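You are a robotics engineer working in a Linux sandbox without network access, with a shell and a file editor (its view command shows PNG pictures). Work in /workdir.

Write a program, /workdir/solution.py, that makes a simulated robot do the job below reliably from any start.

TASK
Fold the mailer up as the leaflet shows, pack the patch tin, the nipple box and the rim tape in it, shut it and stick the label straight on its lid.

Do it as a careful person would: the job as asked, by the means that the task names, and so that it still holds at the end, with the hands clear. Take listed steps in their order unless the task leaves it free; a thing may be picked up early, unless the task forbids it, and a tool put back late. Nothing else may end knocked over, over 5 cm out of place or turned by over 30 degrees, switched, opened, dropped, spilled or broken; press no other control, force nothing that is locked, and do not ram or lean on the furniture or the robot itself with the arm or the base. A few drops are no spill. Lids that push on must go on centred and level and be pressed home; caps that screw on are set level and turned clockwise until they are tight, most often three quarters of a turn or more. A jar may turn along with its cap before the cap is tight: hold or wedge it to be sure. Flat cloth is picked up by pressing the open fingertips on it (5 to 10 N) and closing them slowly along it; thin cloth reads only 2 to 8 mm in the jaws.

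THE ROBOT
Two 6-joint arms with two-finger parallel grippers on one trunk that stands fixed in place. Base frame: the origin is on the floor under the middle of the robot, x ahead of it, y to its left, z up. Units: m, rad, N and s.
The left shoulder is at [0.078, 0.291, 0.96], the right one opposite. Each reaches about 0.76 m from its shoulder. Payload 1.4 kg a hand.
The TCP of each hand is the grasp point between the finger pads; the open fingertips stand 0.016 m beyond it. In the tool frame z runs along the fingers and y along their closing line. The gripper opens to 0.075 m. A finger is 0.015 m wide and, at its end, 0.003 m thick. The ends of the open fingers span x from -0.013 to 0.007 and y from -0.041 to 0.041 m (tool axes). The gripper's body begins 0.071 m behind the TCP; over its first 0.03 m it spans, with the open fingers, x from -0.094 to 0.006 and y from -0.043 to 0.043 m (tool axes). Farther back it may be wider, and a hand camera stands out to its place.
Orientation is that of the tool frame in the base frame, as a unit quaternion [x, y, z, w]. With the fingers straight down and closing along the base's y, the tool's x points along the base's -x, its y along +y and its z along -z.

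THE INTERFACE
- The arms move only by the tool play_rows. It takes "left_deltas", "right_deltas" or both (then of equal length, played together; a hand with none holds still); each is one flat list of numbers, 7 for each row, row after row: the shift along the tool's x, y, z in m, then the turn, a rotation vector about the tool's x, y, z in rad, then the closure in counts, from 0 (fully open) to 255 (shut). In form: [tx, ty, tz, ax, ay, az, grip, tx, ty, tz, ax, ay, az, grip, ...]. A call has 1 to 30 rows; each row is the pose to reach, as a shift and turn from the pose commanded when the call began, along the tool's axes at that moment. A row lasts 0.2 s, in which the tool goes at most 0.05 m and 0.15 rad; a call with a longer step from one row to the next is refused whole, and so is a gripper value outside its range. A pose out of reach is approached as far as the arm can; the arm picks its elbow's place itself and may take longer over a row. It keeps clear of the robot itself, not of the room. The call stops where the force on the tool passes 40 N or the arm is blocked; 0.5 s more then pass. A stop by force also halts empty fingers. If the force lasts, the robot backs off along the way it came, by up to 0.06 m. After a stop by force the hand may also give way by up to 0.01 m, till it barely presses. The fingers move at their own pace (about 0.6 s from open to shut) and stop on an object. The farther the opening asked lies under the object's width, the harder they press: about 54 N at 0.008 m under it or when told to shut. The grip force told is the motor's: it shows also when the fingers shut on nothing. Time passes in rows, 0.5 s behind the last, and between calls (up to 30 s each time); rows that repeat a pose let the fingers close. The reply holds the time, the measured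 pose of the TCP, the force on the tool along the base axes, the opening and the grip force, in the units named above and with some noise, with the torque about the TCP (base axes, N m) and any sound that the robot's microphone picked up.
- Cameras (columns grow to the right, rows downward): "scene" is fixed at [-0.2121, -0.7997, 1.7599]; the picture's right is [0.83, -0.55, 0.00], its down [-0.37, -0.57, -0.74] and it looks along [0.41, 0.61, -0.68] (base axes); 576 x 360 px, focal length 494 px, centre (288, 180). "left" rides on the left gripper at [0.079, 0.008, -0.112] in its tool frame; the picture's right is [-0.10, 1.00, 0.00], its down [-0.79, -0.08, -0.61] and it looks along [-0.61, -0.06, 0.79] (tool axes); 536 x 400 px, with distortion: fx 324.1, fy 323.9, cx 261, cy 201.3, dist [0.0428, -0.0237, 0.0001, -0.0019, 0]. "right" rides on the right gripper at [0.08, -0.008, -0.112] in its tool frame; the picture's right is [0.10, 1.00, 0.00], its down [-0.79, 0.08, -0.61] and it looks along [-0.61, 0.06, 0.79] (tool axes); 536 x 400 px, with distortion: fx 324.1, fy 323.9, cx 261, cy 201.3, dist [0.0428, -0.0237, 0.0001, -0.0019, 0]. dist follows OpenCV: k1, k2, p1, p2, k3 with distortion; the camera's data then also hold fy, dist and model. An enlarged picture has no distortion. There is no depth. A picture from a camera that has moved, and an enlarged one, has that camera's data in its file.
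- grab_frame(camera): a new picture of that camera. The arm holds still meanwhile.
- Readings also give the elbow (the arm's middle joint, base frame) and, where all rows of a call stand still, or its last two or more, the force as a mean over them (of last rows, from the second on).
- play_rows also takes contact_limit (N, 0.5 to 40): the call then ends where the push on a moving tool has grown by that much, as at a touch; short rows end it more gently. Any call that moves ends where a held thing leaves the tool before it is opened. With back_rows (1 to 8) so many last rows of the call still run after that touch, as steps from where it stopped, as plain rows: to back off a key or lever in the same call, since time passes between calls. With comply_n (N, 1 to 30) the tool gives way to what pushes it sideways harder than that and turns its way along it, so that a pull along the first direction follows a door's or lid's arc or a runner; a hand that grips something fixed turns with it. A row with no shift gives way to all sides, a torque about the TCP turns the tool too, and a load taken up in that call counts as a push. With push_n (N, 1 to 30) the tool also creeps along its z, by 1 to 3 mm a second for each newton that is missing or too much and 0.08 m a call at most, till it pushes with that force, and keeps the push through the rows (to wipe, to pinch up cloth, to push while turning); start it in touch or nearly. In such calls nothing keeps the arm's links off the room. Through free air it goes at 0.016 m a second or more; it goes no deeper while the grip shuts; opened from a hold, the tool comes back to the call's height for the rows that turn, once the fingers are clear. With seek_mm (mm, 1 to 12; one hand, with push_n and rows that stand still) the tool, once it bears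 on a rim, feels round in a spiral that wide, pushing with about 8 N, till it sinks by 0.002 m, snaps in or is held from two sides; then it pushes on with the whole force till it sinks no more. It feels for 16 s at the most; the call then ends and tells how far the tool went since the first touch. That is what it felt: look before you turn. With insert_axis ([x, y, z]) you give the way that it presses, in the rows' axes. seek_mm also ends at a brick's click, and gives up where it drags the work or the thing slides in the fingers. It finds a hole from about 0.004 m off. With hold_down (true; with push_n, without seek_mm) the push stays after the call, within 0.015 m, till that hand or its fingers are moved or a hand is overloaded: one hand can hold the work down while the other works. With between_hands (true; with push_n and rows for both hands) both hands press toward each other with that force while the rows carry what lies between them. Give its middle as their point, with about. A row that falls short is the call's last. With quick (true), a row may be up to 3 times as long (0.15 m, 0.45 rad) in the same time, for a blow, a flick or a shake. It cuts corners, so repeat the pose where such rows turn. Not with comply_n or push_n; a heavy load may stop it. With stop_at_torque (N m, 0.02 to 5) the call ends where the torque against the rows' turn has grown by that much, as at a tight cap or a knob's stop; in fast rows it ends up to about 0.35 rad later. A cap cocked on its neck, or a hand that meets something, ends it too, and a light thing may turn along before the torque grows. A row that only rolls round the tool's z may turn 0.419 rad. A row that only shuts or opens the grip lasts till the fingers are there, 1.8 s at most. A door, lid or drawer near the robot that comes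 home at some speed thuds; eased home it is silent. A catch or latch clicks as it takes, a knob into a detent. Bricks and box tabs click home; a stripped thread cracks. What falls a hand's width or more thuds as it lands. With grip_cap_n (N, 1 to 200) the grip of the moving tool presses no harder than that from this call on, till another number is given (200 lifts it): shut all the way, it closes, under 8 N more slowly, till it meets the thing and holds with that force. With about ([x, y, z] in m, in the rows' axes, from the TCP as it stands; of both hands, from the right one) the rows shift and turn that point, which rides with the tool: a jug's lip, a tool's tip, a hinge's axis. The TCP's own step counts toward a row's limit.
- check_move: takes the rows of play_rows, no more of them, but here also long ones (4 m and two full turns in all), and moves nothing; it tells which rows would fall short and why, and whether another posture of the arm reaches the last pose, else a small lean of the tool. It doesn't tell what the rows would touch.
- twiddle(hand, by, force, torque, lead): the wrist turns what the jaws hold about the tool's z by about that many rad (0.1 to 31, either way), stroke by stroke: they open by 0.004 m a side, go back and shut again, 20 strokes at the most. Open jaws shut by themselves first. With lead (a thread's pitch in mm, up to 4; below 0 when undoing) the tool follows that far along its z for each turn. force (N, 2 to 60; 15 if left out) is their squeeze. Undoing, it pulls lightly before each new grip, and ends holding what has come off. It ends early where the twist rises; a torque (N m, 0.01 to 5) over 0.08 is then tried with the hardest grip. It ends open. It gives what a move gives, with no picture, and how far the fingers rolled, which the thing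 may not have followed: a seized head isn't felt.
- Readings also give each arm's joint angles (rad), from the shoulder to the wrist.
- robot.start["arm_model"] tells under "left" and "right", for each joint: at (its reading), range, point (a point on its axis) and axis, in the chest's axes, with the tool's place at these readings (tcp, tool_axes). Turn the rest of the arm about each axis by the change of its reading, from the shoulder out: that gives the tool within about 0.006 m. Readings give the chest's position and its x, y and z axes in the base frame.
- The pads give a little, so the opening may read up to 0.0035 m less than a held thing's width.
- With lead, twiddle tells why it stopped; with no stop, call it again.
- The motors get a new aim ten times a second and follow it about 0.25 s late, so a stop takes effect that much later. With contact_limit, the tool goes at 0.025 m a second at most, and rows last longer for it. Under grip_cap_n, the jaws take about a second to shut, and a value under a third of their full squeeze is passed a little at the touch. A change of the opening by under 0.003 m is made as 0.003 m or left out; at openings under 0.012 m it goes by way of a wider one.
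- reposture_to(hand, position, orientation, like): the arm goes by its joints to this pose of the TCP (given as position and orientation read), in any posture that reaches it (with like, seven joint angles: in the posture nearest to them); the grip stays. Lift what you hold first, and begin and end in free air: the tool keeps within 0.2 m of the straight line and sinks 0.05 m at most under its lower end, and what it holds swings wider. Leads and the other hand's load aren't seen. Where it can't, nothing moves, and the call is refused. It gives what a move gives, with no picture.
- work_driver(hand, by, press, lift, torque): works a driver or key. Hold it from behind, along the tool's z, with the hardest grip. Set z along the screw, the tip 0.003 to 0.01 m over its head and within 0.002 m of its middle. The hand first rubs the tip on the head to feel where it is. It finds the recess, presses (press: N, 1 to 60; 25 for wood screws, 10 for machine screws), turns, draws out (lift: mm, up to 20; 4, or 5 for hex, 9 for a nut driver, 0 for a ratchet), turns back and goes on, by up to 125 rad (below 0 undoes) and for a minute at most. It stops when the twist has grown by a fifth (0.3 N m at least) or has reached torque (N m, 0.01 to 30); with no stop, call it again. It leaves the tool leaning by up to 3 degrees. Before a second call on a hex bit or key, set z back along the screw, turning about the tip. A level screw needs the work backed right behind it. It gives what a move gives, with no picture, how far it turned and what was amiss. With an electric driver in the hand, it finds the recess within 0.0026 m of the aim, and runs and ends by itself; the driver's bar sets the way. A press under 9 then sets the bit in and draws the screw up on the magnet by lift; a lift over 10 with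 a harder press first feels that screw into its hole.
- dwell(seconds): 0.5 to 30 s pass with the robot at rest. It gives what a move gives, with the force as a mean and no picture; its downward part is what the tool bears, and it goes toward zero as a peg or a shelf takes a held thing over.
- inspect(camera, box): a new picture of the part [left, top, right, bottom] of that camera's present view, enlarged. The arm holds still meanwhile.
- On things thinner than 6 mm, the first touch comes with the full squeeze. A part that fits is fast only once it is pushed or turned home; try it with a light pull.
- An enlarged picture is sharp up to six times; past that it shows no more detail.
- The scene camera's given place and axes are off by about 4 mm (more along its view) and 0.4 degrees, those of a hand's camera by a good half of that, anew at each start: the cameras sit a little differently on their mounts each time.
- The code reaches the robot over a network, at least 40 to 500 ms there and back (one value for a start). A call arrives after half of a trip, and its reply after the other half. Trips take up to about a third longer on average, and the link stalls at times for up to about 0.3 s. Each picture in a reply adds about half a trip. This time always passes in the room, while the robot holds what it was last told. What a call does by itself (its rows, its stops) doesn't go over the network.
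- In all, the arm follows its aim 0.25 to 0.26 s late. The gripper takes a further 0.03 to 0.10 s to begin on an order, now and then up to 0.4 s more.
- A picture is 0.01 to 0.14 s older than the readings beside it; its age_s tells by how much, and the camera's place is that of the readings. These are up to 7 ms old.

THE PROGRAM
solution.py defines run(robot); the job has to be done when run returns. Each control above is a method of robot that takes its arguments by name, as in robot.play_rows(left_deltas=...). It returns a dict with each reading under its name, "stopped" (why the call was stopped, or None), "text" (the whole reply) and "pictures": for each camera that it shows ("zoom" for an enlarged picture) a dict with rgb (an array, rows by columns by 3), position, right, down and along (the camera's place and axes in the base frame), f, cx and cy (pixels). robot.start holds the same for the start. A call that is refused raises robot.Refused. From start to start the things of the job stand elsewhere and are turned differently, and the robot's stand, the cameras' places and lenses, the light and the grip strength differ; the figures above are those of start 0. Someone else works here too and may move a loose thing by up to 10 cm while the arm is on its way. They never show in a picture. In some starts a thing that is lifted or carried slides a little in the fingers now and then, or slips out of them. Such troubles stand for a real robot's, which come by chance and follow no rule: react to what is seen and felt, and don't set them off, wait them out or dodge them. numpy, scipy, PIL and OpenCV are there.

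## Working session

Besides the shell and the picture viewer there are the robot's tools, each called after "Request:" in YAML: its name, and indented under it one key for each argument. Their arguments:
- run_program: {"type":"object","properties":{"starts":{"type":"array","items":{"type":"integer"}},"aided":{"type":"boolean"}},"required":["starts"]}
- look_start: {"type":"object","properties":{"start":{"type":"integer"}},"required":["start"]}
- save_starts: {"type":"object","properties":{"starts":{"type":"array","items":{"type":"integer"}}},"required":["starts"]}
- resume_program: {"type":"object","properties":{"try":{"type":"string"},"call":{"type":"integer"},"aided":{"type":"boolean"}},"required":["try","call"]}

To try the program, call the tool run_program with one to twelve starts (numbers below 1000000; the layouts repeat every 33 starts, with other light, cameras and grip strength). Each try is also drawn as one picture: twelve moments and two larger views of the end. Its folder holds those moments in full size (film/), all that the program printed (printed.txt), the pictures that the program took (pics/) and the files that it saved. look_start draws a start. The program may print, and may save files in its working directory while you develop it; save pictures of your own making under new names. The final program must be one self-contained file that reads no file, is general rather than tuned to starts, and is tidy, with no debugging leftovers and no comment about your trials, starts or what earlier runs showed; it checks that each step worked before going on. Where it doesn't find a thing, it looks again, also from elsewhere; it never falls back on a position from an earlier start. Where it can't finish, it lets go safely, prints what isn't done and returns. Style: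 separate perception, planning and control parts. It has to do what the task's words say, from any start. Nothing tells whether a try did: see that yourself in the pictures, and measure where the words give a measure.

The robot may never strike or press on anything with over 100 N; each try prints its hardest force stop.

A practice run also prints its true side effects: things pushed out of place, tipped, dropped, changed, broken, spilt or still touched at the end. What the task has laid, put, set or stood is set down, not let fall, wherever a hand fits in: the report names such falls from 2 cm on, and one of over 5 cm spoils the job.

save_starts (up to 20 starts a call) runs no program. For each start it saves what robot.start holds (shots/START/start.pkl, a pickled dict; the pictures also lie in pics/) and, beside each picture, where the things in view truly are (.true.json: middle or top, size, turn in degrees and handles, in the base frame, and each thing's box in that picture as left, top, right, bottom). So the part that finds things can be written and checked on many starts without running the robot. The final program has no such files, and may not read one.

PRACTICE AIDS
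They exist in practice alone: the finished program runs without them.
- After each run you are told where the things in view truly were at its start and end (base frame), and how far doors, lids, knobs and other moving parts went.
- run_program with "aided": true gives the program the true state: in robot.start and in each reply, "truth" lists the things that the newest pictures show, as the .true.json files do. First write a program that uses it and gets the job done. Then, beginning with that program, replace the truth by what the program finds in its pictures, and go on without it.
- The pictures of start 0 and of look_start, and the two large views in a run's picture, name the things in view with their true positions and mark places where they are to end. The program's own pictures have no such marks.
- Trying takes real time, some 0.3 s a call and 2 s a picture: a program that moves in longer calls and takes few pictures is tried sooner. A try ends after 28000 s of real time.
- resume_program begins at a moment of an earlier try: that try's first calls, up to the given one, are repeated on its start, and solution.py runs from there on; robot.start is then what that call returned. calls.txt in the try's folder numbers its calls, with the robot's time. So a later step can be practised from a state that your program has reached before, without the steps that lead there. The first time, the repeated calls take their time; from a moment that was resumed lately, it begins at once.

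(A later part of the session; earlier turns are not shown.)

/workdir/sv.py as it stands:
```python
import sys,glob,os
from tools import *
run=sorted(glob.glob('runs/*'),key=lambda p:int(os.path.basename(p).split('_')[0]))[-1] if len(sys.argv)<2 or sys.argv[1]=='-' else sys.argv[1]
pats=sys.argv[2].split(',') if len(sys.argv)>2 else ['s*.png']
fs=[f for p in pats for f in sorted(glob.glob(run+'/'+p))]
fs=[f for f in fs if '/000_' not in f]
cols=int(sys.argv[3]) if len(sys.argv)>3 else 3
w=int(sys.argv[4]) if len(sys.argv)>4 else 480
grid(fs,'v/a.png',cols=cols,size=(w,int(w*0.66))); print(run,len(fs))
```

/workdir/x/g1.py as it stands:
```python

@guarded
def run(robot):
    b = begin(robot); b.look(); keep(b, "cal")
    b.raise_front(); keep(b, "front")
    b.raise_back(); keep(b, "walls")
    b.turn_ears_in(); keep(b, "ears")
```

```bash
cd /workdir && grep -v '^  File\|^    ' runs/039_start0/log.txt | sed -n 7,16p | cut -c1-260; echo; sed -n '/SAVED walls/,$p' runs/039_start15/log.txt | grep -v '^  File\|^    \|^\[' | cut -c1-200 | head -32; python3 sv.py runs/039_start15 's1[5-9]*.png,s2*.png' 4 400
```

```text
sweep right front [-0.046, 17, -35, -47, 0.0, -1, 0.0] room 17 
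hold left base [0.045, 0.12, 62, 0.457, 0.929] room 22 
  [59] TEXT right hand out of reach, approached as far as the arm can: row 7 (row 7: the arm would meet the robot's body; short by 0.007 m and 0.0 rad)
  [62] stopped: stopped in row 5 (right hand): the force on the tool passed its limit at 55 N (the readings are from after the stop); the commanded pose is now the measured one
  [63] stopped: stopped in row 3 (right hand): the force on the tool passed its limit at 41 N (the readings are from after the stop); the commanded pose is now the measured one
  [63] swept r tip [  51.6 -141.2    0.8] aim-at [0. 0. 0.] F [ 2.  -4.6  8.7] w 0.0 sq 0
  [64] swept: true front=20 at 379.2,170.1,23.6 
  [66] stopped: stopped in row 4 (right hand): the force on the tool passed its limit at 43 N (the readings are from after the stop); the commanded pose is now the measured one
[73] t=122 s4: at 389.2,165.3,22.8 front=20 0.89 
sweep right front [-0.046, 17, -35, -47, 0.0, -1, 0.0] room 17 

SAVED walls after call 154 t=305
sweep left beL [-0.019, -46, 11, -92, 10, -44, 57] room 12 
hold right base [0.058, -0.029, 0.0, 11, 0.387] room 15 
  [159] swept l tip [-52.6  34.3  21.2] aim-at [0.9 2.4 2.5] F [-1.1 -0.1  2.4] w 0.0 sq 0
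  [160] swept: true front=84 back=70 feR=-8 feL=-8 beL=143 at 328.0,-18.6,4.1 
sweep right beR [0.019, 43, -31, -96, -20, -0.857, -28] room 16 
hold left base [-0.159, -0.002, 76, -0.278, 0.392] room 28 
  [172] stopped: stopped in row 12 (right hand): the force on the tool passed its limit at 47 N (the readings are from after the stop); the commanded pose is now the measured one
  [173] stopped: stopped in row 1 (right hand): the force on the tool passed its limit at 41 N (the readings are from after the stop); the commanded pose is now the measured one
  [176] stopped: stopped in row 4 (right hand): the force on the tool passed its limit at 40 N (the readings are from after the stop); the commanded pose is now the measured one
  [177] swept r tip [53.4 38.2 23.9] aim-at [-2.3  2.2  5. ] F [ 2.2 -1.9  1.3] w 0.0 sq 0
  [178] swept: true front=84 back=68 feR=-8 beR=132 feL=-8 beL=81 at 338.4,-18.2,7.5 
sweep left feL [0.019, -38, 4, -47, -14, -19, -83] room 7 
hold right base [0.092, -0.019, 2, 7, 0.904] room 18 
  [195] swept l tip [-43.6 -31.   36.8] aim-at [-11.6  -4.  -18.6] F [ 0.8  0.  -2.6] w 0.0 sq 18
  [196] swept: true front=67 back=68 feR=-6 beR=68 feL=51 beL=81 at 346.0,-22.0,12.5 
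sweep left feL [0.019, -35, -7, -135, -17, 8, -19] room 17 
hold right base [0.085, -0.031, 174, -6, -0.995] room 18 
  [212] swept l tip [-44.5 -33.8  43.8] aim-at [-11.4  -7.2 -18.8] F [-1.3  0.3  2.7] w 0.0 sq 17
  [213] swept: true front=59 back=68 feR=-6 beR=68 feL=132 beL=81 at 346.0,-22.0,12.5 
sweep right feR [-0.019, 37, -20, -103, 20, -2, 13] room 14 
hold left base [-0.034, -0.0, 74, -7, -0.053] room 17 
  [225] stopped: stopped in row 10 (right hand): the force on the tool passed its limit at 53 N (the readings are from after the stop); the commanded pose is now the measured one
  [225] TEXT right hand out of reach, approached as far as the arm can: row 10 (row 10: the arm would meet the robot's body; short by 0.021 m and 0.105 rad)
  [226] stopped: stopped in row 2 (right hand): the force on the tool passed its limit at 47 N (the readings are from after the stop); the commanded pose is now the measured one
  [226] TEXT right hand out of reach, approached as far as the arm can: row 2 (row 2: the arm would meet the robot's body; short by 0.015 m and 0.087 rad)
  [227] stopped: stopped in row 1 (right hand): the force on the tool passed its limit at 40 N (the readings are from after the stop); the commanded pose is now the measured one
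  [227] TEXT right hand out of reach, approached as far as the arm can: row 1 (row 1: the arm would meet the robot's body; short by 0.02 m and 0.052 rad)

<run_path>.Trouble: the right hand was stopped on its way: stopped in row 1 (right hand): the force on the tool passed its limit at 40 N (the readings are from after the stop); the commanded pose is n

runs/039_start15 8
```

View /workdir/runs/039_start15/film.png

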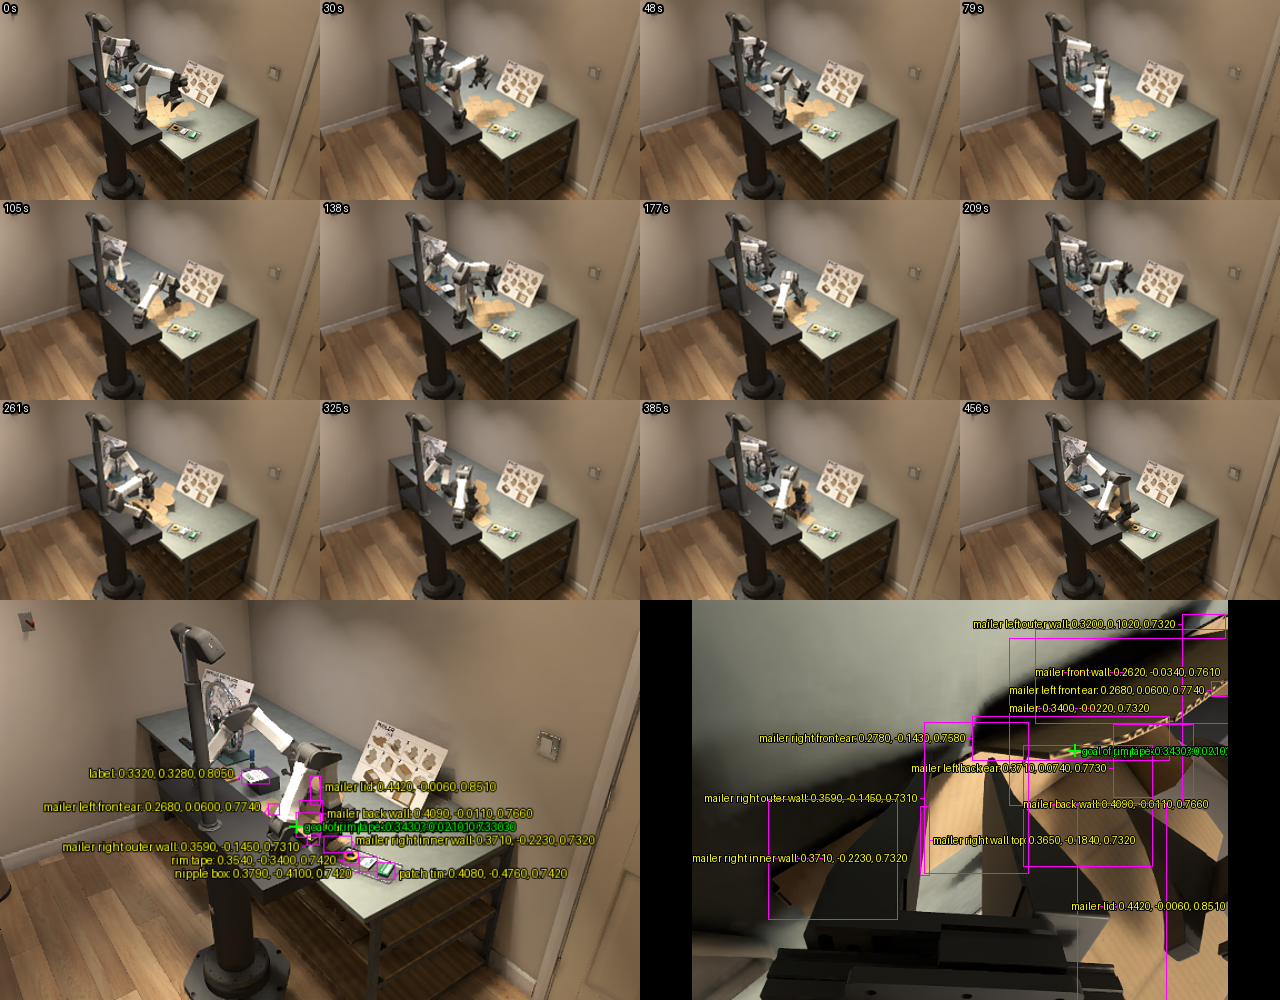

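```bash
cd /workdir && wc -l p/*.py dev.py x/g1.py x/g2.py && cat p/a_geo.py p/b_arm.py
```

```text
  164 p/a_geo.py
  150 p/b_arm.py
  105 p/c_model.py
  134 p/d_space.py
   87 p/e_rig.py
  325 p/f_see.py
   44 p/g_eyes.py
   57 p/h_plan.py
  317 p/i_strokes.py
   78 p/j_job.py
  116 p/k_fold.py
   39 p/l_steps.py
  117 dev.py
    7 x/g1.py
   29 x/g2.py
 1769 total
"""Folds a mailer, packs three spares in it, shuts it and labels it.

Parts: geometry, models (arm, mailer, free space), control, perception, planning, and the job itself.
Lengths are in metres; fold angles are in degrees, all other angles in radians.
"""
import contextlib
import itertools
from functools import partial

import cv2
import numpy as np
from scipy.spatial.transform import Rotation

MM = 0.001
EX, EY, EZ = np.eye(3)


class Trouble(Exception):
    """A step did not work out."""


# ---------------------------------------------------------------- geometry (all of it takes arrays of things)

def vec(*parts):
    return np.stack(np.broadcast_arrays(*parts), -1).astype(float)


def dot(a, b):
    return np.sum(a * b, -1)


def norm(a):
    return np.linalg.norm(a, axis=-1)


def unit(a):
    return np.asarray(a, float) / (norm(a)[..., None] + 1e-12)


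def sind(degrees):
    return np.sin(np.radians(degrees))


def cosd(degrees):
    return np.cos(np.radians(degrees))


def rot(turn):
    turn = np.asarray(turn, float)
    return Rotation.from_rotvec(turn.reshape(-1, 3)).as_matrix().reshape(turn.shape[:-1] + (3, 3))


def rotvec(R):
    return Rotation.from_matrix(R.reshape(-1, 3, 3)).as_rotvec().reshape(R.shape[:-2] + (3,))


def pose(position=(0, 0, 0), R=np.eye(3)):
    position = np.asarray(position, float)
    T = np.zeros(np.broadcast_shapes(position.shape[:-1], R.shape[:-2]) + (4, 4))
    T[..., :3, :3], T[..., :3, 3], T[..., 3, 3] = R, position, 1
    return T


def shift(x=0.0, y=0.0, z=0.0):
    return pose(vec(x, y, z))


def turn(axis, degrees):
    return pose(R=rot(np.radians(degrees)[..., None] * axis))


def inv(T):
    R = np.swapaxes(T[..., :3, :3], -1, -2)
    return pose(-(R @ T[..., :3, 3:])[..., 0], R)


def place(T, point):
    """One point for each pose."""
    return (T[..., :3, :3] @ np.asarray(point, float)[..., None])[..., 0] + T[..., :3, 3]


def apply(T, points):
    """A list of points for each pose."""
    return points @ np.swapaxes(T[..., :3, :3], -1, -2) + T[..., None, :3, 3]


def twist(x):
    return pose(x[..., :3], rot(x[..., 3:]))


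def untwist(T):
    return np.concatenate([T[..., :3, 3], rotvec(T[..., :3, :3])], -1)


def axes(z, toward):
    """The orientation with this z whose x leans toward the given direction."""
    z = unit(z)
    x = unit(toward - z * dot(np.asarray(toward, float), z)[..., None])
    z = np.broadcast_to(z, x.shape)
    return np.stack([x, np.cross(z, x), z], -1)


def heading(T):
    return np.degrees(np.arctan2(T[..., 1, 0], T[..., 0, 0]))


def wrap(degrees, period=360):
    return (degrees + period / 2) % period - period / 2


def gap(A, B):
    """Distance and angle between poses."""
    x = untwist(inv(A) @ B)
    return norm(x[..., :3]), norm(x[..., 3:])


def blend(A, B, share):
    return A @ twist(np.asarray(share, float)[..., None] * untwist(inv(A) @ B))


def grid(*ranges):
    """All combinations of the values, as one array for each range."""
    return np.array(list(itertools.product(*ranges)), float).reshape(-1, len(ranges)).T


def rim_points(polygon, step):
    """Points along a closed polygon's sides, and each side's direction."""
    points, ways = [], []
    for a, b in zip(polygon, np.roll(polygon, -1, 0)):
        count = max(1, round(norm(b - a) / step))
        points += [a + (b - a) * (i + 0.5) / count for i in range(count)]
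        ways += [unit(b - a)] * count
    return np.array(points), np.array(ways)


def inside(polygon, points):
    """Which of the plane points lie within the polygon."""
    result = np.zeros(points.shape[:-1], bool)
    x, y = points[..., 0], points[..., 1]
    for (ax, ay), (bx, by) in zip(polygon, np.roll(polygon, -1, 0)):
        if ay != by:
            result ^= ((ay > y) != (by > y)) & (x < ax + (y - ay) * (bx - ax) / (by - ay))
    return result


def block_points(T, size, step=0.015):
    """Points on the top and sides of a block that stands on the origin of T."""
    points = grid(*[np.linspace(-s / 2, s / 2, max(2, round(s / step) + 1)) for s in size]).T
    outer = (np.abs(points[:, :2]) > np.array(size[:2]) / 2 - 1e-6).any(1) | (points[:, 2] > size[2] / 2 - 1e-6)
    return apply(T, points[outer] + [0, 0, size[2] / 2])


def settle(misses, x, soft, rounds=3):
    """Least squares that heeds misses beyond `soft` less and less; gives the solution and its misses."""
    for _ in range(rounds):
        miss = misses(x)
        J, step = np.stack([(misses(x + 1e-6 * e) - miss) / 1e-6 for e in np.eye(len(x))], 1), 0 * x
        weight = np.ones(len(miss))
        for _ in range(15):
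            step = -np.linalg.solve((J.T * weight) @ J, J.T @ (weight * miss))
            weight = 1 / (1 + ((miss + J @ step) / soft) ** 2)
        x = x + step
    return x, misses(x)


# ---------------------------------------------------------------- model of the arms

JOINTS = [0, 1, 3, 4, 5, 6]
OPEN = 75 * MM
TIP = np.array([1, 0, 16]) * MM

# An arm's errors: joint zeros, camera mount (shift, turn), foot shift, foot tilt.
ERROR_MEAN = np.array([0, -6, 5, 7, 0, 0, 0.3, 0, 3.4, 2, 1, 0, 4, 0, -1.5, 0, -17]) / 1000
ERROR_MIRRORED = np.array([-2, 0, 0, 0, 2, 5, 0, 0, 0, 0, 0, 0, 0, 0.7, 0, 10, 0]) / 1000
ERROR_SPREAD = np.array([15, 12, 10, 35, 40, 40, 2.2, 2.2, 2.7, 4, 4, 4, 4, 3, 3, 5, 5]) / 1000
FLEX = np.array([1.0, 0.2, 13.5, 15, -10]) / 1000
MASSES = np.array([1.2, 0.9, 0.4, 0.4, 0.8])
BONE_RADII = np.array([40, 40, 44, 38, 36, 32]) * MM
STIFFNESS = np.array([250, 220, 95, 18, 13, 10])


class Linkage:
    """Closed-form kinematics. Angles: swing, lift, elbow, wrist pitch, wrist side, roll."""

    def __init__(self, model, chest):
        points = apply(chest, np.array(model["point"])[JOINTS])
        ways = unit(np.array(model["axis"])[JOINTS] @ chest[:3, :3].T)
        u, _, vt = np.linalg.svd(np.array(model["tool_axes"]).T)
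        tool = chest @ pose(model["tcp"], u @ vt)
        along = np.linalg.lstsq(np.stack([ways[4], -ways[5]], 1), points[5] - points[4], rcond=None)[0][0]
        wrist = points[4] + along * ways[4]
        self.wrist = place(inv(tool), wrist)
        self.foot = points[0]
        self.shoulder = np.array([norm((points[1] - points[0])[:2]), points[1][2]])
        self.links = norm(np.array([points[2] - points[1], points[3] - points[2], wrist - points[3]]))
        mirror = np.sign(ways[0][2])
        signs = np.array([mirror, 1, 1, 1, mirror, mirror])
        zeros = np.array([0, 0, 0.24, -0.24, np.pi / 2, 0])
        self.limits = np.sort((np.array(model["range"])[JOINTS] - zeros[:, None]) * signs[:, None], 1)

    @staticmethod
    def plane(swing):
        ahead = vec(np.cos(swing), np.sin(swing), 0)
        return ahead, np.cross(EZ, ahead), lambda a: np.sin(a)[..., None] * ahead + np.cos(a)[..., None] * EZ

    def forward(self, q):
        """The tool's pose; the places of shoulder, elbow, knuckle and wrist; the axes of the last five joints."""
        ahead, left, along = self.plane(q[..., 0])
        pitches = np.cumsum(q[..., 1:4], -1)
        joints = [self.foot * [1, 1, 0] + self.shoulder[0] * ahead + self.shoulder[1] * EZ]
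        for i in range(3):
            joints.append(joints[-1] + self.links[i] * along(pitches[..., i]))
        across = along(pitches[..., 2] + np.pi / 2)
        z = np.cos(q[..., 4:5]) * along(pitches[..., 2]) - np.sin(q[..., 4:5]) * left
        R = axes(z, np.cos(q[..., 5:]) * across + np.sin(q[..., 5:]) * np.cross(z, across))
        return pose(joints[3] - R @ self.wrist, R), np.stack(joints, -2), np.stack([left, left, left, across, z], -2)

    def bones(self, q):
        """Both ends of upper arm, elbow, forearm, knuckle, wrist motor and hand motor; BONE_RADII tells how thick they are."""
        T, joints, ways = self.forward(q)
        shoulder, elbow, knuckle, wrist = np.moveaxis(joints, -2, 0)
        line = unit(knuckle - elbow)
        corner = elbow + 0.014 * line + 0.058 * np.cross(line, ways[..., 0, :])
        return (np.stack([shoulder, elbow, corner, knuckle, wrist, wrist], -2),
                np.stack([elbow, corner, knuckle, wrist, wrist - 0.07 * ways[..., 3, :], wrist + 0.05 * T[..., :3, 2]], -2))

    def inverse(self, T):
        """Angles for the poses; one that is too far gets an elbow angle below zero."""
        x, z, wrist = T[..., :3, 0], T[..., :3, 2], place(T, self.wrist)
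        swing = np.arctan2(wrist[..., 1] - self.foot[1], wrist[..., 0] - self.foot[0])
        ahead, left, along = self.plane(swing)
        pitch = np.arctan2(dot(z, ahead), z[..., 2]) % (2 * np.pi)
        span = wrist - self.links[2] * along(pitch) - self.foot * [1, 1, 0] - self.shoulder[0] * ahead - self.shoulder[1] * EZ
        upper, lower = self.links[:2]
        cosine = (dot(span, span) - upper ** 2 - lower ** 2) / (2 * upper * lower)
        elbow = np.arccos(np.clip(cosine, -1, 1))
        lift = (np.arctan2(dot(span, ahead), span[..., 2]) + 1) % (2 * np.pi) - 1
        lift = lift - np.arctan2(lower * np.sin(elbow), upper + lower * np.cos(elbow))
        across = along(pitch + np.pi / 2)
        return vec(swing, lift, elbow - np.maximum(cosine - 1, 0), pitch - lift - elbow,
                   -np.arcsin(np.clip(dot(z, left), -1, 1)), np.arctan2(dot(np.cross(across, x), z), dot(across, x)))

    def room(self, q):
        """How far (rad) the postures stay from the limits and from a stretched elbow or a wrist turned square."""
        room = np.minimum(q - self.limits[:, 0], self.limits[:, 1] - q)
        room[..., 2] = np.minimum(room[..., 2], (q[..., 2] - 0.25) / 2)
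        room[..., 4] -= 0.15
        return room.min(-1)


class Arm:
    """One arm: what it was told, what it reads, and where its hand truly is."""

    def __init__(self, side, start):
        self.side = side
        self.sign = 1 if side == "left" else -1
        self.linkage = Linkage(start["arm_model"][side], pose(start["chest position"], np.array(start["chest axes"]).T))
        self.errors = self.usual_errors()
        self.mount = None
        self.read(start)
        self.aim_q = self.q
        self.opening = OPEN

    def usual_errors(self):
        return ERROR_MEAN + self.sign * ERROR_MIRRORED

    def read(self, reply):
        R = Rotation.from_quat(reply[self.side + "_orientation"]).as_matrix()
        self.q = self.linkage.inverse(pose(reply[self.side + "_position"], R))
        self.force = np.array(reply[self.side + "_wrist_force"])
        self.width = reply[self.side + "_grip_width"]
        self.squeeze = reply[self.side + "_grasp_force"]

    def bend(self, q, errors):
        """What the links' angles have beyond the motors' readings."""
        T, joints, ways = self.linkage.forward(q)
        hand = place(T, self.linkage.wrist + [0.02, 0, 0.05])[..., None, :]
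        centres = np.concatenate([(joints[..., :2, :] + joints[..., 1:3, :]) / 2, joints[..., 2:, :], hand], -2)
        moments = np.cumsum((centres * MASSES[:, None])[..., ::-1, :], -2)[..., ::-1, :]
        levers = moments - np.cumsum(MASSES[::-1])[::-1, None] * joints[..., [0, 1, 2, 3, 3], :]
        sag = FLEX * -9.81 * np.cross(ways, levers)[..., 2]
        return errors[:6] + np.concatenate([0 * sag[..., :1], sag], -1)

    def footing(self, errors):
        R, foot = rot([errors[15], errors[16], 0]), self.linkage.foot
        return pose(foot - R @ foot + errors[12:15], R)

    def true(self, q, errors=None):
        errors = self.errors if errors is None else errors
        return self.footing(errors) @ self.linkage.forward(q + self.bend(q, errors))[0]

    def camera(self, q, errors=None):
        errors = self.errors if errors is None else errors
        return self.true(q, errors) @ self.mount @ twist(errors[6:12])

    def solve(self, T):
        """Motor angles that put the hand truly at the poses."""
        links = self.linkage.inverse(inv(self.footing(self.errors)) @ T)
        return links - self.bend(links, self.errors)

    def pushing(self, T, force, point=TIP):
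        """The aims that make a point of the hand push with this force while it is held up at the poses."""
        q = self.solve(T)
        near = place(self.linkage.forward(q[..., None, :] + 1e-6 * np.eye(7, 6))[0], np.asarray(point)[..., None, :])
        return self.true(q + dot(near[..., :6, :] - near[..., 6:, :], np.asarray(force)[..., None, :]) / 1e-6 / STIFFNESS)

    @property
    def at(self):
        return self.true(self.q)

    @property
    def aim(self):
        return self.true(self.aim_q)
```

```bash
cd /workdir && cat p/c_model.py p/d_space.py p/e_rig.py
```

```text
# ---------------------------------------------------------------- model of the mailer
# Its frame: x to its right, y to its back, z up, from the middle of the base panel.
# A panel's frame: x from its crease outward, y out of its inner face, z along the crease.

CARD = 3 * MM
SIDES = (1, -1)


class Panel:
    def __init__(self, parent, crease, outward, outline):
        self.parent = parent
        out = vec(*outward, 0)
        self.flat = pose(vec(*crease, 0) * MM, np.stack([out, EZ, np.cross(out, EZ)], 1))
        shape = apply(inv(self.flat), vec(*np.array(outline).T, 0) * MM)[:, [0, 2]]
        self.shape = shape if cv2.contourArea(shape.astype(np.float32) * 1000, True) > 0 else shape[::-1]
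        self.length, self.low, self.high = shape[:, 0].max(), shape[:, 1].min(), shape[:, 1].max()
        face = grid(np.arange(shape[:, 0].min() + 0.008, self.length, 0.012), np.arange(self.low + 0.008, self.high, 0.012)).T
        self.points = self.lift(np.vstack([rim_points(self.shape, 0.008)[0], face[inside(self.shape, face)]]))

    @staticmethod
    def lift(points, height=0.0):
        return vec(points[..., 0], height, points[..., 1])


def cut_blank():
    """The die line in mm. Panels at the sides are named with their side: 1 right, -1 left."""
    def whole(half):
        return half + [(-x, y) for x, y in half[::-1] if x]

    panels = {
        "base": Panel(None, (0, 0), (1, 0), whole([(88.2, -56.5), (88.2, 56.5)])),
        "front": Panel("base", (0, -56.5), (0, -1),
                       whole([(84.8, -56.5), (84.8, -129.2), (11, -129.2), (9.3, -123.4), (5.3, -119.5), (0, -118.2)])),
        "back": Panel("base", (0, 56.5), (0, 1), whole([(84.8, 56.5), (84.8, 129.2)])),
        "lid": Panel("back", (0, 129.2), (0, 1), whole([(76.6, 129.2), (76.6, 237.5)])),
        "flap": Panel("lid", (0, 237.5), (0, 1),
                      whole([(71.9, 237.5), (71.9, 283), (70.5, 291), (65.4, 299), (58, 303.8), (50, 305.3)]))}
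    ear = [(84.8, 60), (132, 60), (136, 64), (136, 111), (111, 125.2), (84.8, 127)]
    wing = [(76.6, 131.8), (87, 133.3), (94.2, 135.8), (107.5, 143), (117.5, 151.6), (129.2, 164.2), (139.5, 178.3),
            (139.5, 209.5), (76.6, 231.5)]
    strips = {"outer": [(88.2, 56.4), (93, 57.7), (161.3, 57.7)], "top": [(161.3, 53.5), (168, 53.3)],
              "inner": [(168, 53.3), (237, 50.5), (237, 41), (239.5, 38.5), (239.5, 21), (237, 18.5)]}
    for side in SIDES:
        for wall, end in (("front", -1), ("back", 1)):
            panels[wall + " ear", side] = Panel(wall, (84.8 * side, 88 * end), (side, 0), np.array(ear) * [side, end])
        panels["wing", side] = Panel("lid", (76.6 * side, 194), (side, 0), np.array(wing) * [side, 1])
        parent = "base"
        for name, half in strips.items():
            outline = np.array(half + [(x, -y) for x, y in half[::-1]]) * [side, 1]
            panels[name, side] = Panel(parent, (half[0][0] * side, 0), (side, 0), outline)
            parent = name, side
    return panels


PANELS = cut_blank()
CREASES = list(PANELS)[1:]
SLOT = np.array([(78.6, 18.5), (78.6, 41), (83.4, 41), (83.4, 18.5)]) * MM
LINKS = {name: inv(PANELS[PANELS[name].parent].flat) @ PANELS[name].flat for name in CREASES}


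class Mailer:
    """The mailer's pose and fold angles."""

    def __init__(self, T, angles=None):
        self.T = T
        self.angles = angles or dict.fromkeys(CREASES, 0.0)

    def __getitem__(self, name):
        return self.angles[name]

    def bent(self, changes, T=None):
        return Mailer(self.T if T is None else T, {**self.angles, **changes})

    def frames(self):
        frames = {"base": self.T @ PANELS["base"].flat}
        for name in CREASES:
            frames[name] = frames[PANELS[name].parent] @ LINKS[name] @ turn(EZ, self.angles[name])
        return frames

    def frame(self, name):
        if name == "base":
            return self.T @ PANELS["base"].flat
        return self.crease(name) @ turn(EZ, self.angles[name])

    def crease(self, name):
        """The panel's frame as if it were not folded."""
        return self.frame(PANELS[name].parent) @ LINKS[name]

    def points(self):
        return self.parted([])[1]

    def parted(self, names):
        """Points on these panels, and points on all others."""
        points = {name: apply(frame, PANELS[name].points) for name, frame in self.frames().items()}
        return [np.vstack([np.zeros((0, 3))] + [P for name, P in points.items() if (name in names) == which]) for which in (True, False)]


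def sprung(angle):
    """The angle to which a crease springs back from its deepest fold."""
    return max(0.0, 0.65 * angle - 9)


def kind(name):
    return name if isinstance(name, str) else name[0]

# ---------------------------------------------------------------- model of the free space

STAND_FRONT, STAND_TOP = 0.115, 0.905


def finger_distance(P, opening):
    """Rough signed distance of points in the tool frame from the fingers."""
    x, y, up = P[..., 0], np.abs(P[..., 1]) - opening / 2, 0.016 - P[..., 2]
    slant = np.minimum((-x - 0.0045 - up) * 0.71, (-x + 0.06 - 2.2 * up) * 0.41)
    outer = y - 0.003 - np.maximum(0.17 * up, 0.33 * up - 0.0045)
    return np.maximum.reduce([-up, up - 0.08, x - 0.0065, -x - 0.094, slant, 0.04 * up - y, outer])


def body_distance(P, opening):
    """Rough signed distance of points in the tool frame from the gripper's body, its motor and the camera."""
    x, y, z = P[..., 0], np.abs(P[..., 1]), P[..., 2]
    plate = np.maximum.reduce([np.abs(x + 0.044) - 0.05, y - np.maximum(0.043, opening / 2 + 0.024), np.abs(z + 0.075) - 0.013])
    motor = np.maximum(np.hypot(x + 0.044, y) - 0.03, np.abs(z + 0.14) - 0.055)
    camera = np.maximum.reduce([np.abs(x - 0.042) - 0.057, y - 0.02, np.abs(z + 0.12) - 0.016])
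    return np.minimum.reduce([plate, motor, camera])


def line_distance(P, a, b):
    """The least distance of the points from each line between a and b."""
    way = b - a
    length = dot(way, way)[..., None]
    ahead = way @ P.T - dot(way, a)[..., None]
    along = np.clip(ahead / length, 0, 1)
    squares = dot(P, P) - 2 * a @ P.T + dot(a, a)[..., None] + along * (along * length - 2 * ahead)
    return np.sqrt(squares.min(-1, initial=1.0).clip(0))


def hand_parts(opening):
    """Points on the hand's convex parts, in the tool frame: lower and upper fingers, plate, motor, camera."""
    half = opening / 2 / MM
    wide = max(43, half + 24)
    levels = [grid(xs, np.add(ys, half), [z]).T for xs, ys, z in (((-4.5, 6.5), (0, 3), 16), ((-29, 6.5), (1, 8), -12),
                                                                 ((-56, -25, 6.5), (2, 17), -40), ((-93, -44, 6.5), (3, 22), -54))]
    fingers = [np.vstack(part) * [1, side, 1] for part in (levels[:3], levels[2:]) for side in SIDES]
    plate = grid((-94, -60, -27, 6.5), (-wide, -wide / 2, 0, wide / 2, wide), (-62, -88)).T
    angle, z = grid(np.arange(0, 360, 45), (-110, -135, -160, -190))
    camera = grid((-15, 25, 65, 99), (-20, 20), (-104, -136)).T
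    return [part * MM for part in (*fingers, plate, vec(-44 + 30 * cosd(angle), 30 * sind(angle), z), camera)]


def arm_parts(arm, q, opening):
    """Points on the convex parts of a hand and its arm."""
    ball, T = unit(np.vstack([np.eye(3), -np.eye(3), grid(SIDES, SIDES, SIDES).T])), arm.true(q)
    parts = [apply(T, part) for part in hand_parts(opening)]
    for a, b, radius in zip(*arm.linkage.bones(q), BONE_RADII):
        spine = np.linspace(a, b, 2 + int(norm(b - a) / 0.035))
        parts += [np.vstack([c + radius * ball, d + radius * ball]) for c, d in zip(spine, spine[1:])]
    return parts


def arm_points(arm, q, opening):
    return np.unique(np.vstack(arm_parts(arm, q, opening)), axis=0)


class Space:
    """Tells how much clearance postures have from the table, the robot and the things that stand about."""

    def __init__(self, table):
        self.table, self.front = table, 0.0
        self.things = {}

    def fixed(self, without=()):
        return np.vstack([np.zeros((0, 3))] + [points for name, points in self.things.items() if name not in without])

    def own_margin(self, arm, q, T, opening):
        """Clearance from the joints' limits, the table (but for the fingertips) and the robot's stand."""
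        local = np.vstack(hand_parts(opening))
        hand = apply(T, local)
        joints = arm.linkage.bones(q)[1][..., 2:, :]
        stand = lambda P: np.maximum(P[..., 0] - STAND_FRONT, P[..., 2] - STAND_TOP).min(-1)
        low = hand[..., 2] - self.table + np.interp(local[:, 2], [-0.04, -0.012, 0.016], [0, 0.01, 1])
        return np.minimum.reduce([arm.linkage.room(q) * 0.12, low.min(-1), (joints[..., 2] - BONE_RADII[2:]).min(-1) - self.table,
                                  stand(hand) - 0.018, stand(joints) - 0.058])

    @staticmethod
    def hand_margin(T, opening, points, fingers=True):
        """Clearance of the hand from the points."""
        if not len(points):
            return np.full(T.shape[:-2], 1.0)
        local = apply(inv(T).astype(np.float32), points.astype(np.float32))
        distance = body_distance(local, opening)
        return (np.minimum(distance, finger_distance(local, opening)) if fingers else distance).min(-1)

    def arm_margin(self, arm, q, T, opening, points, fingers=True):
        """Clearance of the hand and the arm from the points."""
        bones = line_distance(points, *arm.linkage.bones(q)) - BONE_RADII
        return np.minimum(self.hand_margin(T, opening, points, fingers), bones.min(-1))

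    def margin(self, arm, T, opening, points, touched=None, other=None, q=None):
        """The least of all clearances for each pose. The fingers may meet the points in `touched`;
        `other` are points on the other arm."""
        shape = T.shape[:-2]
        T = T.reshape(-1, 4, 4)
        q = arm.solve(T) if q is None else q.reshape(-1, 6)
        result = self.own_margin(arm, q, T, opening)
        for group, fingers, spare in ((other, True, 0.018), (points, True, 0.0), (touched, False, 0.0)):
            alive = np.flatnonzero(result > -0.004)
            for i in (np.array_split(alive, len(alive) // 200 + 1) if group is not None and len(alive) else ()):
                result[i] = np.minimum(result[i], self.arm_margin(arm, q[i], T[i], opening, group, fingers) - spare)
        return result.reshape(shape)

    def route(self, arm, goal, opening, points, other, wanted=0.012):
        """Postures that lead from the arm's aim to the goal posture through free air."""
        def track(*stations):
            return np.vstack([np.linspace(a, b, 2 + int(np.abs(b - a).max() / 0.05)) for a, b in zip(stations, stations[1:])])

        def clear(q):
            T = arm.true(q)
            margin = np.minimum(self.margin(arm, T, opening, points, other=other, q=q), place(T, TIP)[:, 2] - self.table)
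            away = [np.abs(q - q[i]).max(1) * 0.04 for i in (0, -1)]
            return (margin >= np.minimum.reduce([away[0] + margin[0] - 0.003, away[1] + margin[-1] - 0.003, 0 * margin + wanted])).all()

        start, random = arm.aim_q, np.random.default_rng(0)
        if clear(track(start, goal)):
            return [goal]
        ends = arm.true(np.array([start, goal]))
        for count, shares in ((150, (0.5,)), (400, (0.1, 0.9))):
            scale = np.linspace(0.25, 1.5, count)[:, None, None]
            stray = scale * (random.normal(size=(count, len(shares), 6)) * [0.06, 0.06, 0.04, 0.25, 0.25, 0.25] + [0, 0, 0.08, 0, 0, 0])
            middle = arm.true(start + np.array(shares)[:, None] * (goal - start))
            T = pose(middle[..., :3, 3] + stray[..., :3], rot(stray[..., 3:]) @ middle[..., :3, :3])
            q = arm.solve(T)
            free = self.margin(arm, T, opening, points, other=other, q=q).min(1) > wanted
            for stations in q[free][:60]:
                if clear(track(start, *stations, goal)):
                    return [*stations, goal]
        raise Trouble(f"the {arm.side} hand finds no free way to {np.round(ends[1, :3, 3], 3)}")


# ---------------------------------------------------------------- control

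ROW = 0.2


class Rig:
    """Moves both arms along paths of true hand poses."""

    def __init__(self, robot):
        self.robot = robot
        self.left, self.right = self.arms = [Arm(side, robot.start) for side in ("left", "right")]
        self.heard = ""

    def other(self, arm):
        return self.right if arm is self.left else self.left

    def take(self, reply):
        for arm in self.arms:
            arm.read(reply)
        self.heard = reply["text"]
        return reply["stopped"] or ("out of reach" if "short by" in reply["text"] else None)

    @staticmethod
    def paced(arm, stations, speed, spin):
        """Rows of motor angles along the arm's aim and the stations, at an even pace."""
        q = np.vstack([arm.aim_q, stations])
        q = np.vstack([np.linspace(a, b, 1 + int(np.abs(b - a).max() / 0.04), endpoint=False) for a, b in zip(q, q[1:])] + [q[-1]])
        T = arm.linkage.forward(q)[0]
        distance, angle = gap(T[:-1], T[1:])
        cost = np.maximum.reduce([distance / speed, angle / spin, np.abs(np.diff(q, axis=0)).max(1) / 0.9, 0 * angle + 1e-6])
        clock = np.r_[0, np.cumsum(cost)]
        ticks = np.linspace(0, clock[-1], 1 + int(np.ceil(clock[-1] / ROW)))[1:]
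        return np.stack([np.interp(ticks, clock, joint) for joint in q.T], 1)

    def play(self, tracks, openings=None, **options):
        """Plays rows of motor angles for one arm or both; returns why that stopped early, or None."""
        count = max(len(track) for track in tracks.values())
        for first in range(0, count, 30):
            rows, index = {}, np.arange(first, min(count, first + 30))
            for arm, track in tracks.items():
                q = np.asarray(track)[np.minimum(index, len(track) - 1)]
                opening = np.atleast_1d((openings or {}).get(arm, arm.opening))
                opening = np.clip(opening[np.minimum(index, len(opening) - 1)], 0, OPEN)
                steps = untwist(inv(arm.linkage.forward(arm.aim_q)[0]) @ arm.linkage.forward(q)[0])
                rows[arm.side + "_deltas"] = np.c_[steps, 255 * (1 - opening / OPEN)].ravel().tolist()
                arm.aim_q, arm.opening = q[-1], float(opening[-1])
            stopped = self.take(self.robot.play_rows(**rows, **options))
            if stopped:
                for arm in tracks:
                    arm.aim_q = arm.q
                return stopped
        return None

    def rows(self, arm, stations, speed=0.08, spin=0.6):
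        """Rows that take the hand along straight lines through the poses."""
        T = np.concatenate([arm.aim[None], np.reshape(stations, (-1, 4, 4))])
        distance, angle = gap(T[:-1], T[1:])
        counts = 1 + np.maximum(distance / 0.015, angle / 0.08).astype(int)
        q = arm.solve(np.concatenate([blend(a, b, np.arange(1, n + 1) / n) for a, b, n in zip(T, T[1:], counts)]))
        if arm.linkage.room(q[-1]) < -0.1 or arm.linkage.room(q).min() < -0.15:
            raise Trouble(f"the {arm.side} hand cannot reach {np.round(T[-1, :3, 3], 3)}")
        return self.paced(arm, q, speed, spin)

    def move(self, arm, *stations, speed=0.08, spin=0.6, opening=None, **options):
        rows = self.rows(arm, np.concatenate([np.reshape(T, (-1, 4, 4)) for T in stations]), speed, spin)
        return self.play({arm: rows}, None if opening is None else {arm: opening}, **options)

    def trim(self, arm, T, within=0.001):
        """Makes up for what the soft joints leave between the hand and the pose; gives that allowance."""
        for _ in range(3):
            miss = arm.solve(T) - arm.q
            if norm(place(arm.at, TIP) - place(T, TIP)) < within and gap(arm.at, T)[1] < 0.02:
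                break
            self.play({arm: [arm.aim_q + 0.8 * miss]})
        return arm.aim @ inv(T)

    def swing(self, arm, postures, opening=None):
        """Goes by the joints through free air."""
        return self.play({arm: self.paced(arm, postures, 0.2, 0.68)}, None if opening is None else {arm: opening})

    def grip(self, arm, opening, **options):
        return self.play({arm: [arm.aim_q]}, {arm: opening}, **options)

    def wait(self, seconds):
        self.take(self.robot.dwell(seconds=seconds))
```

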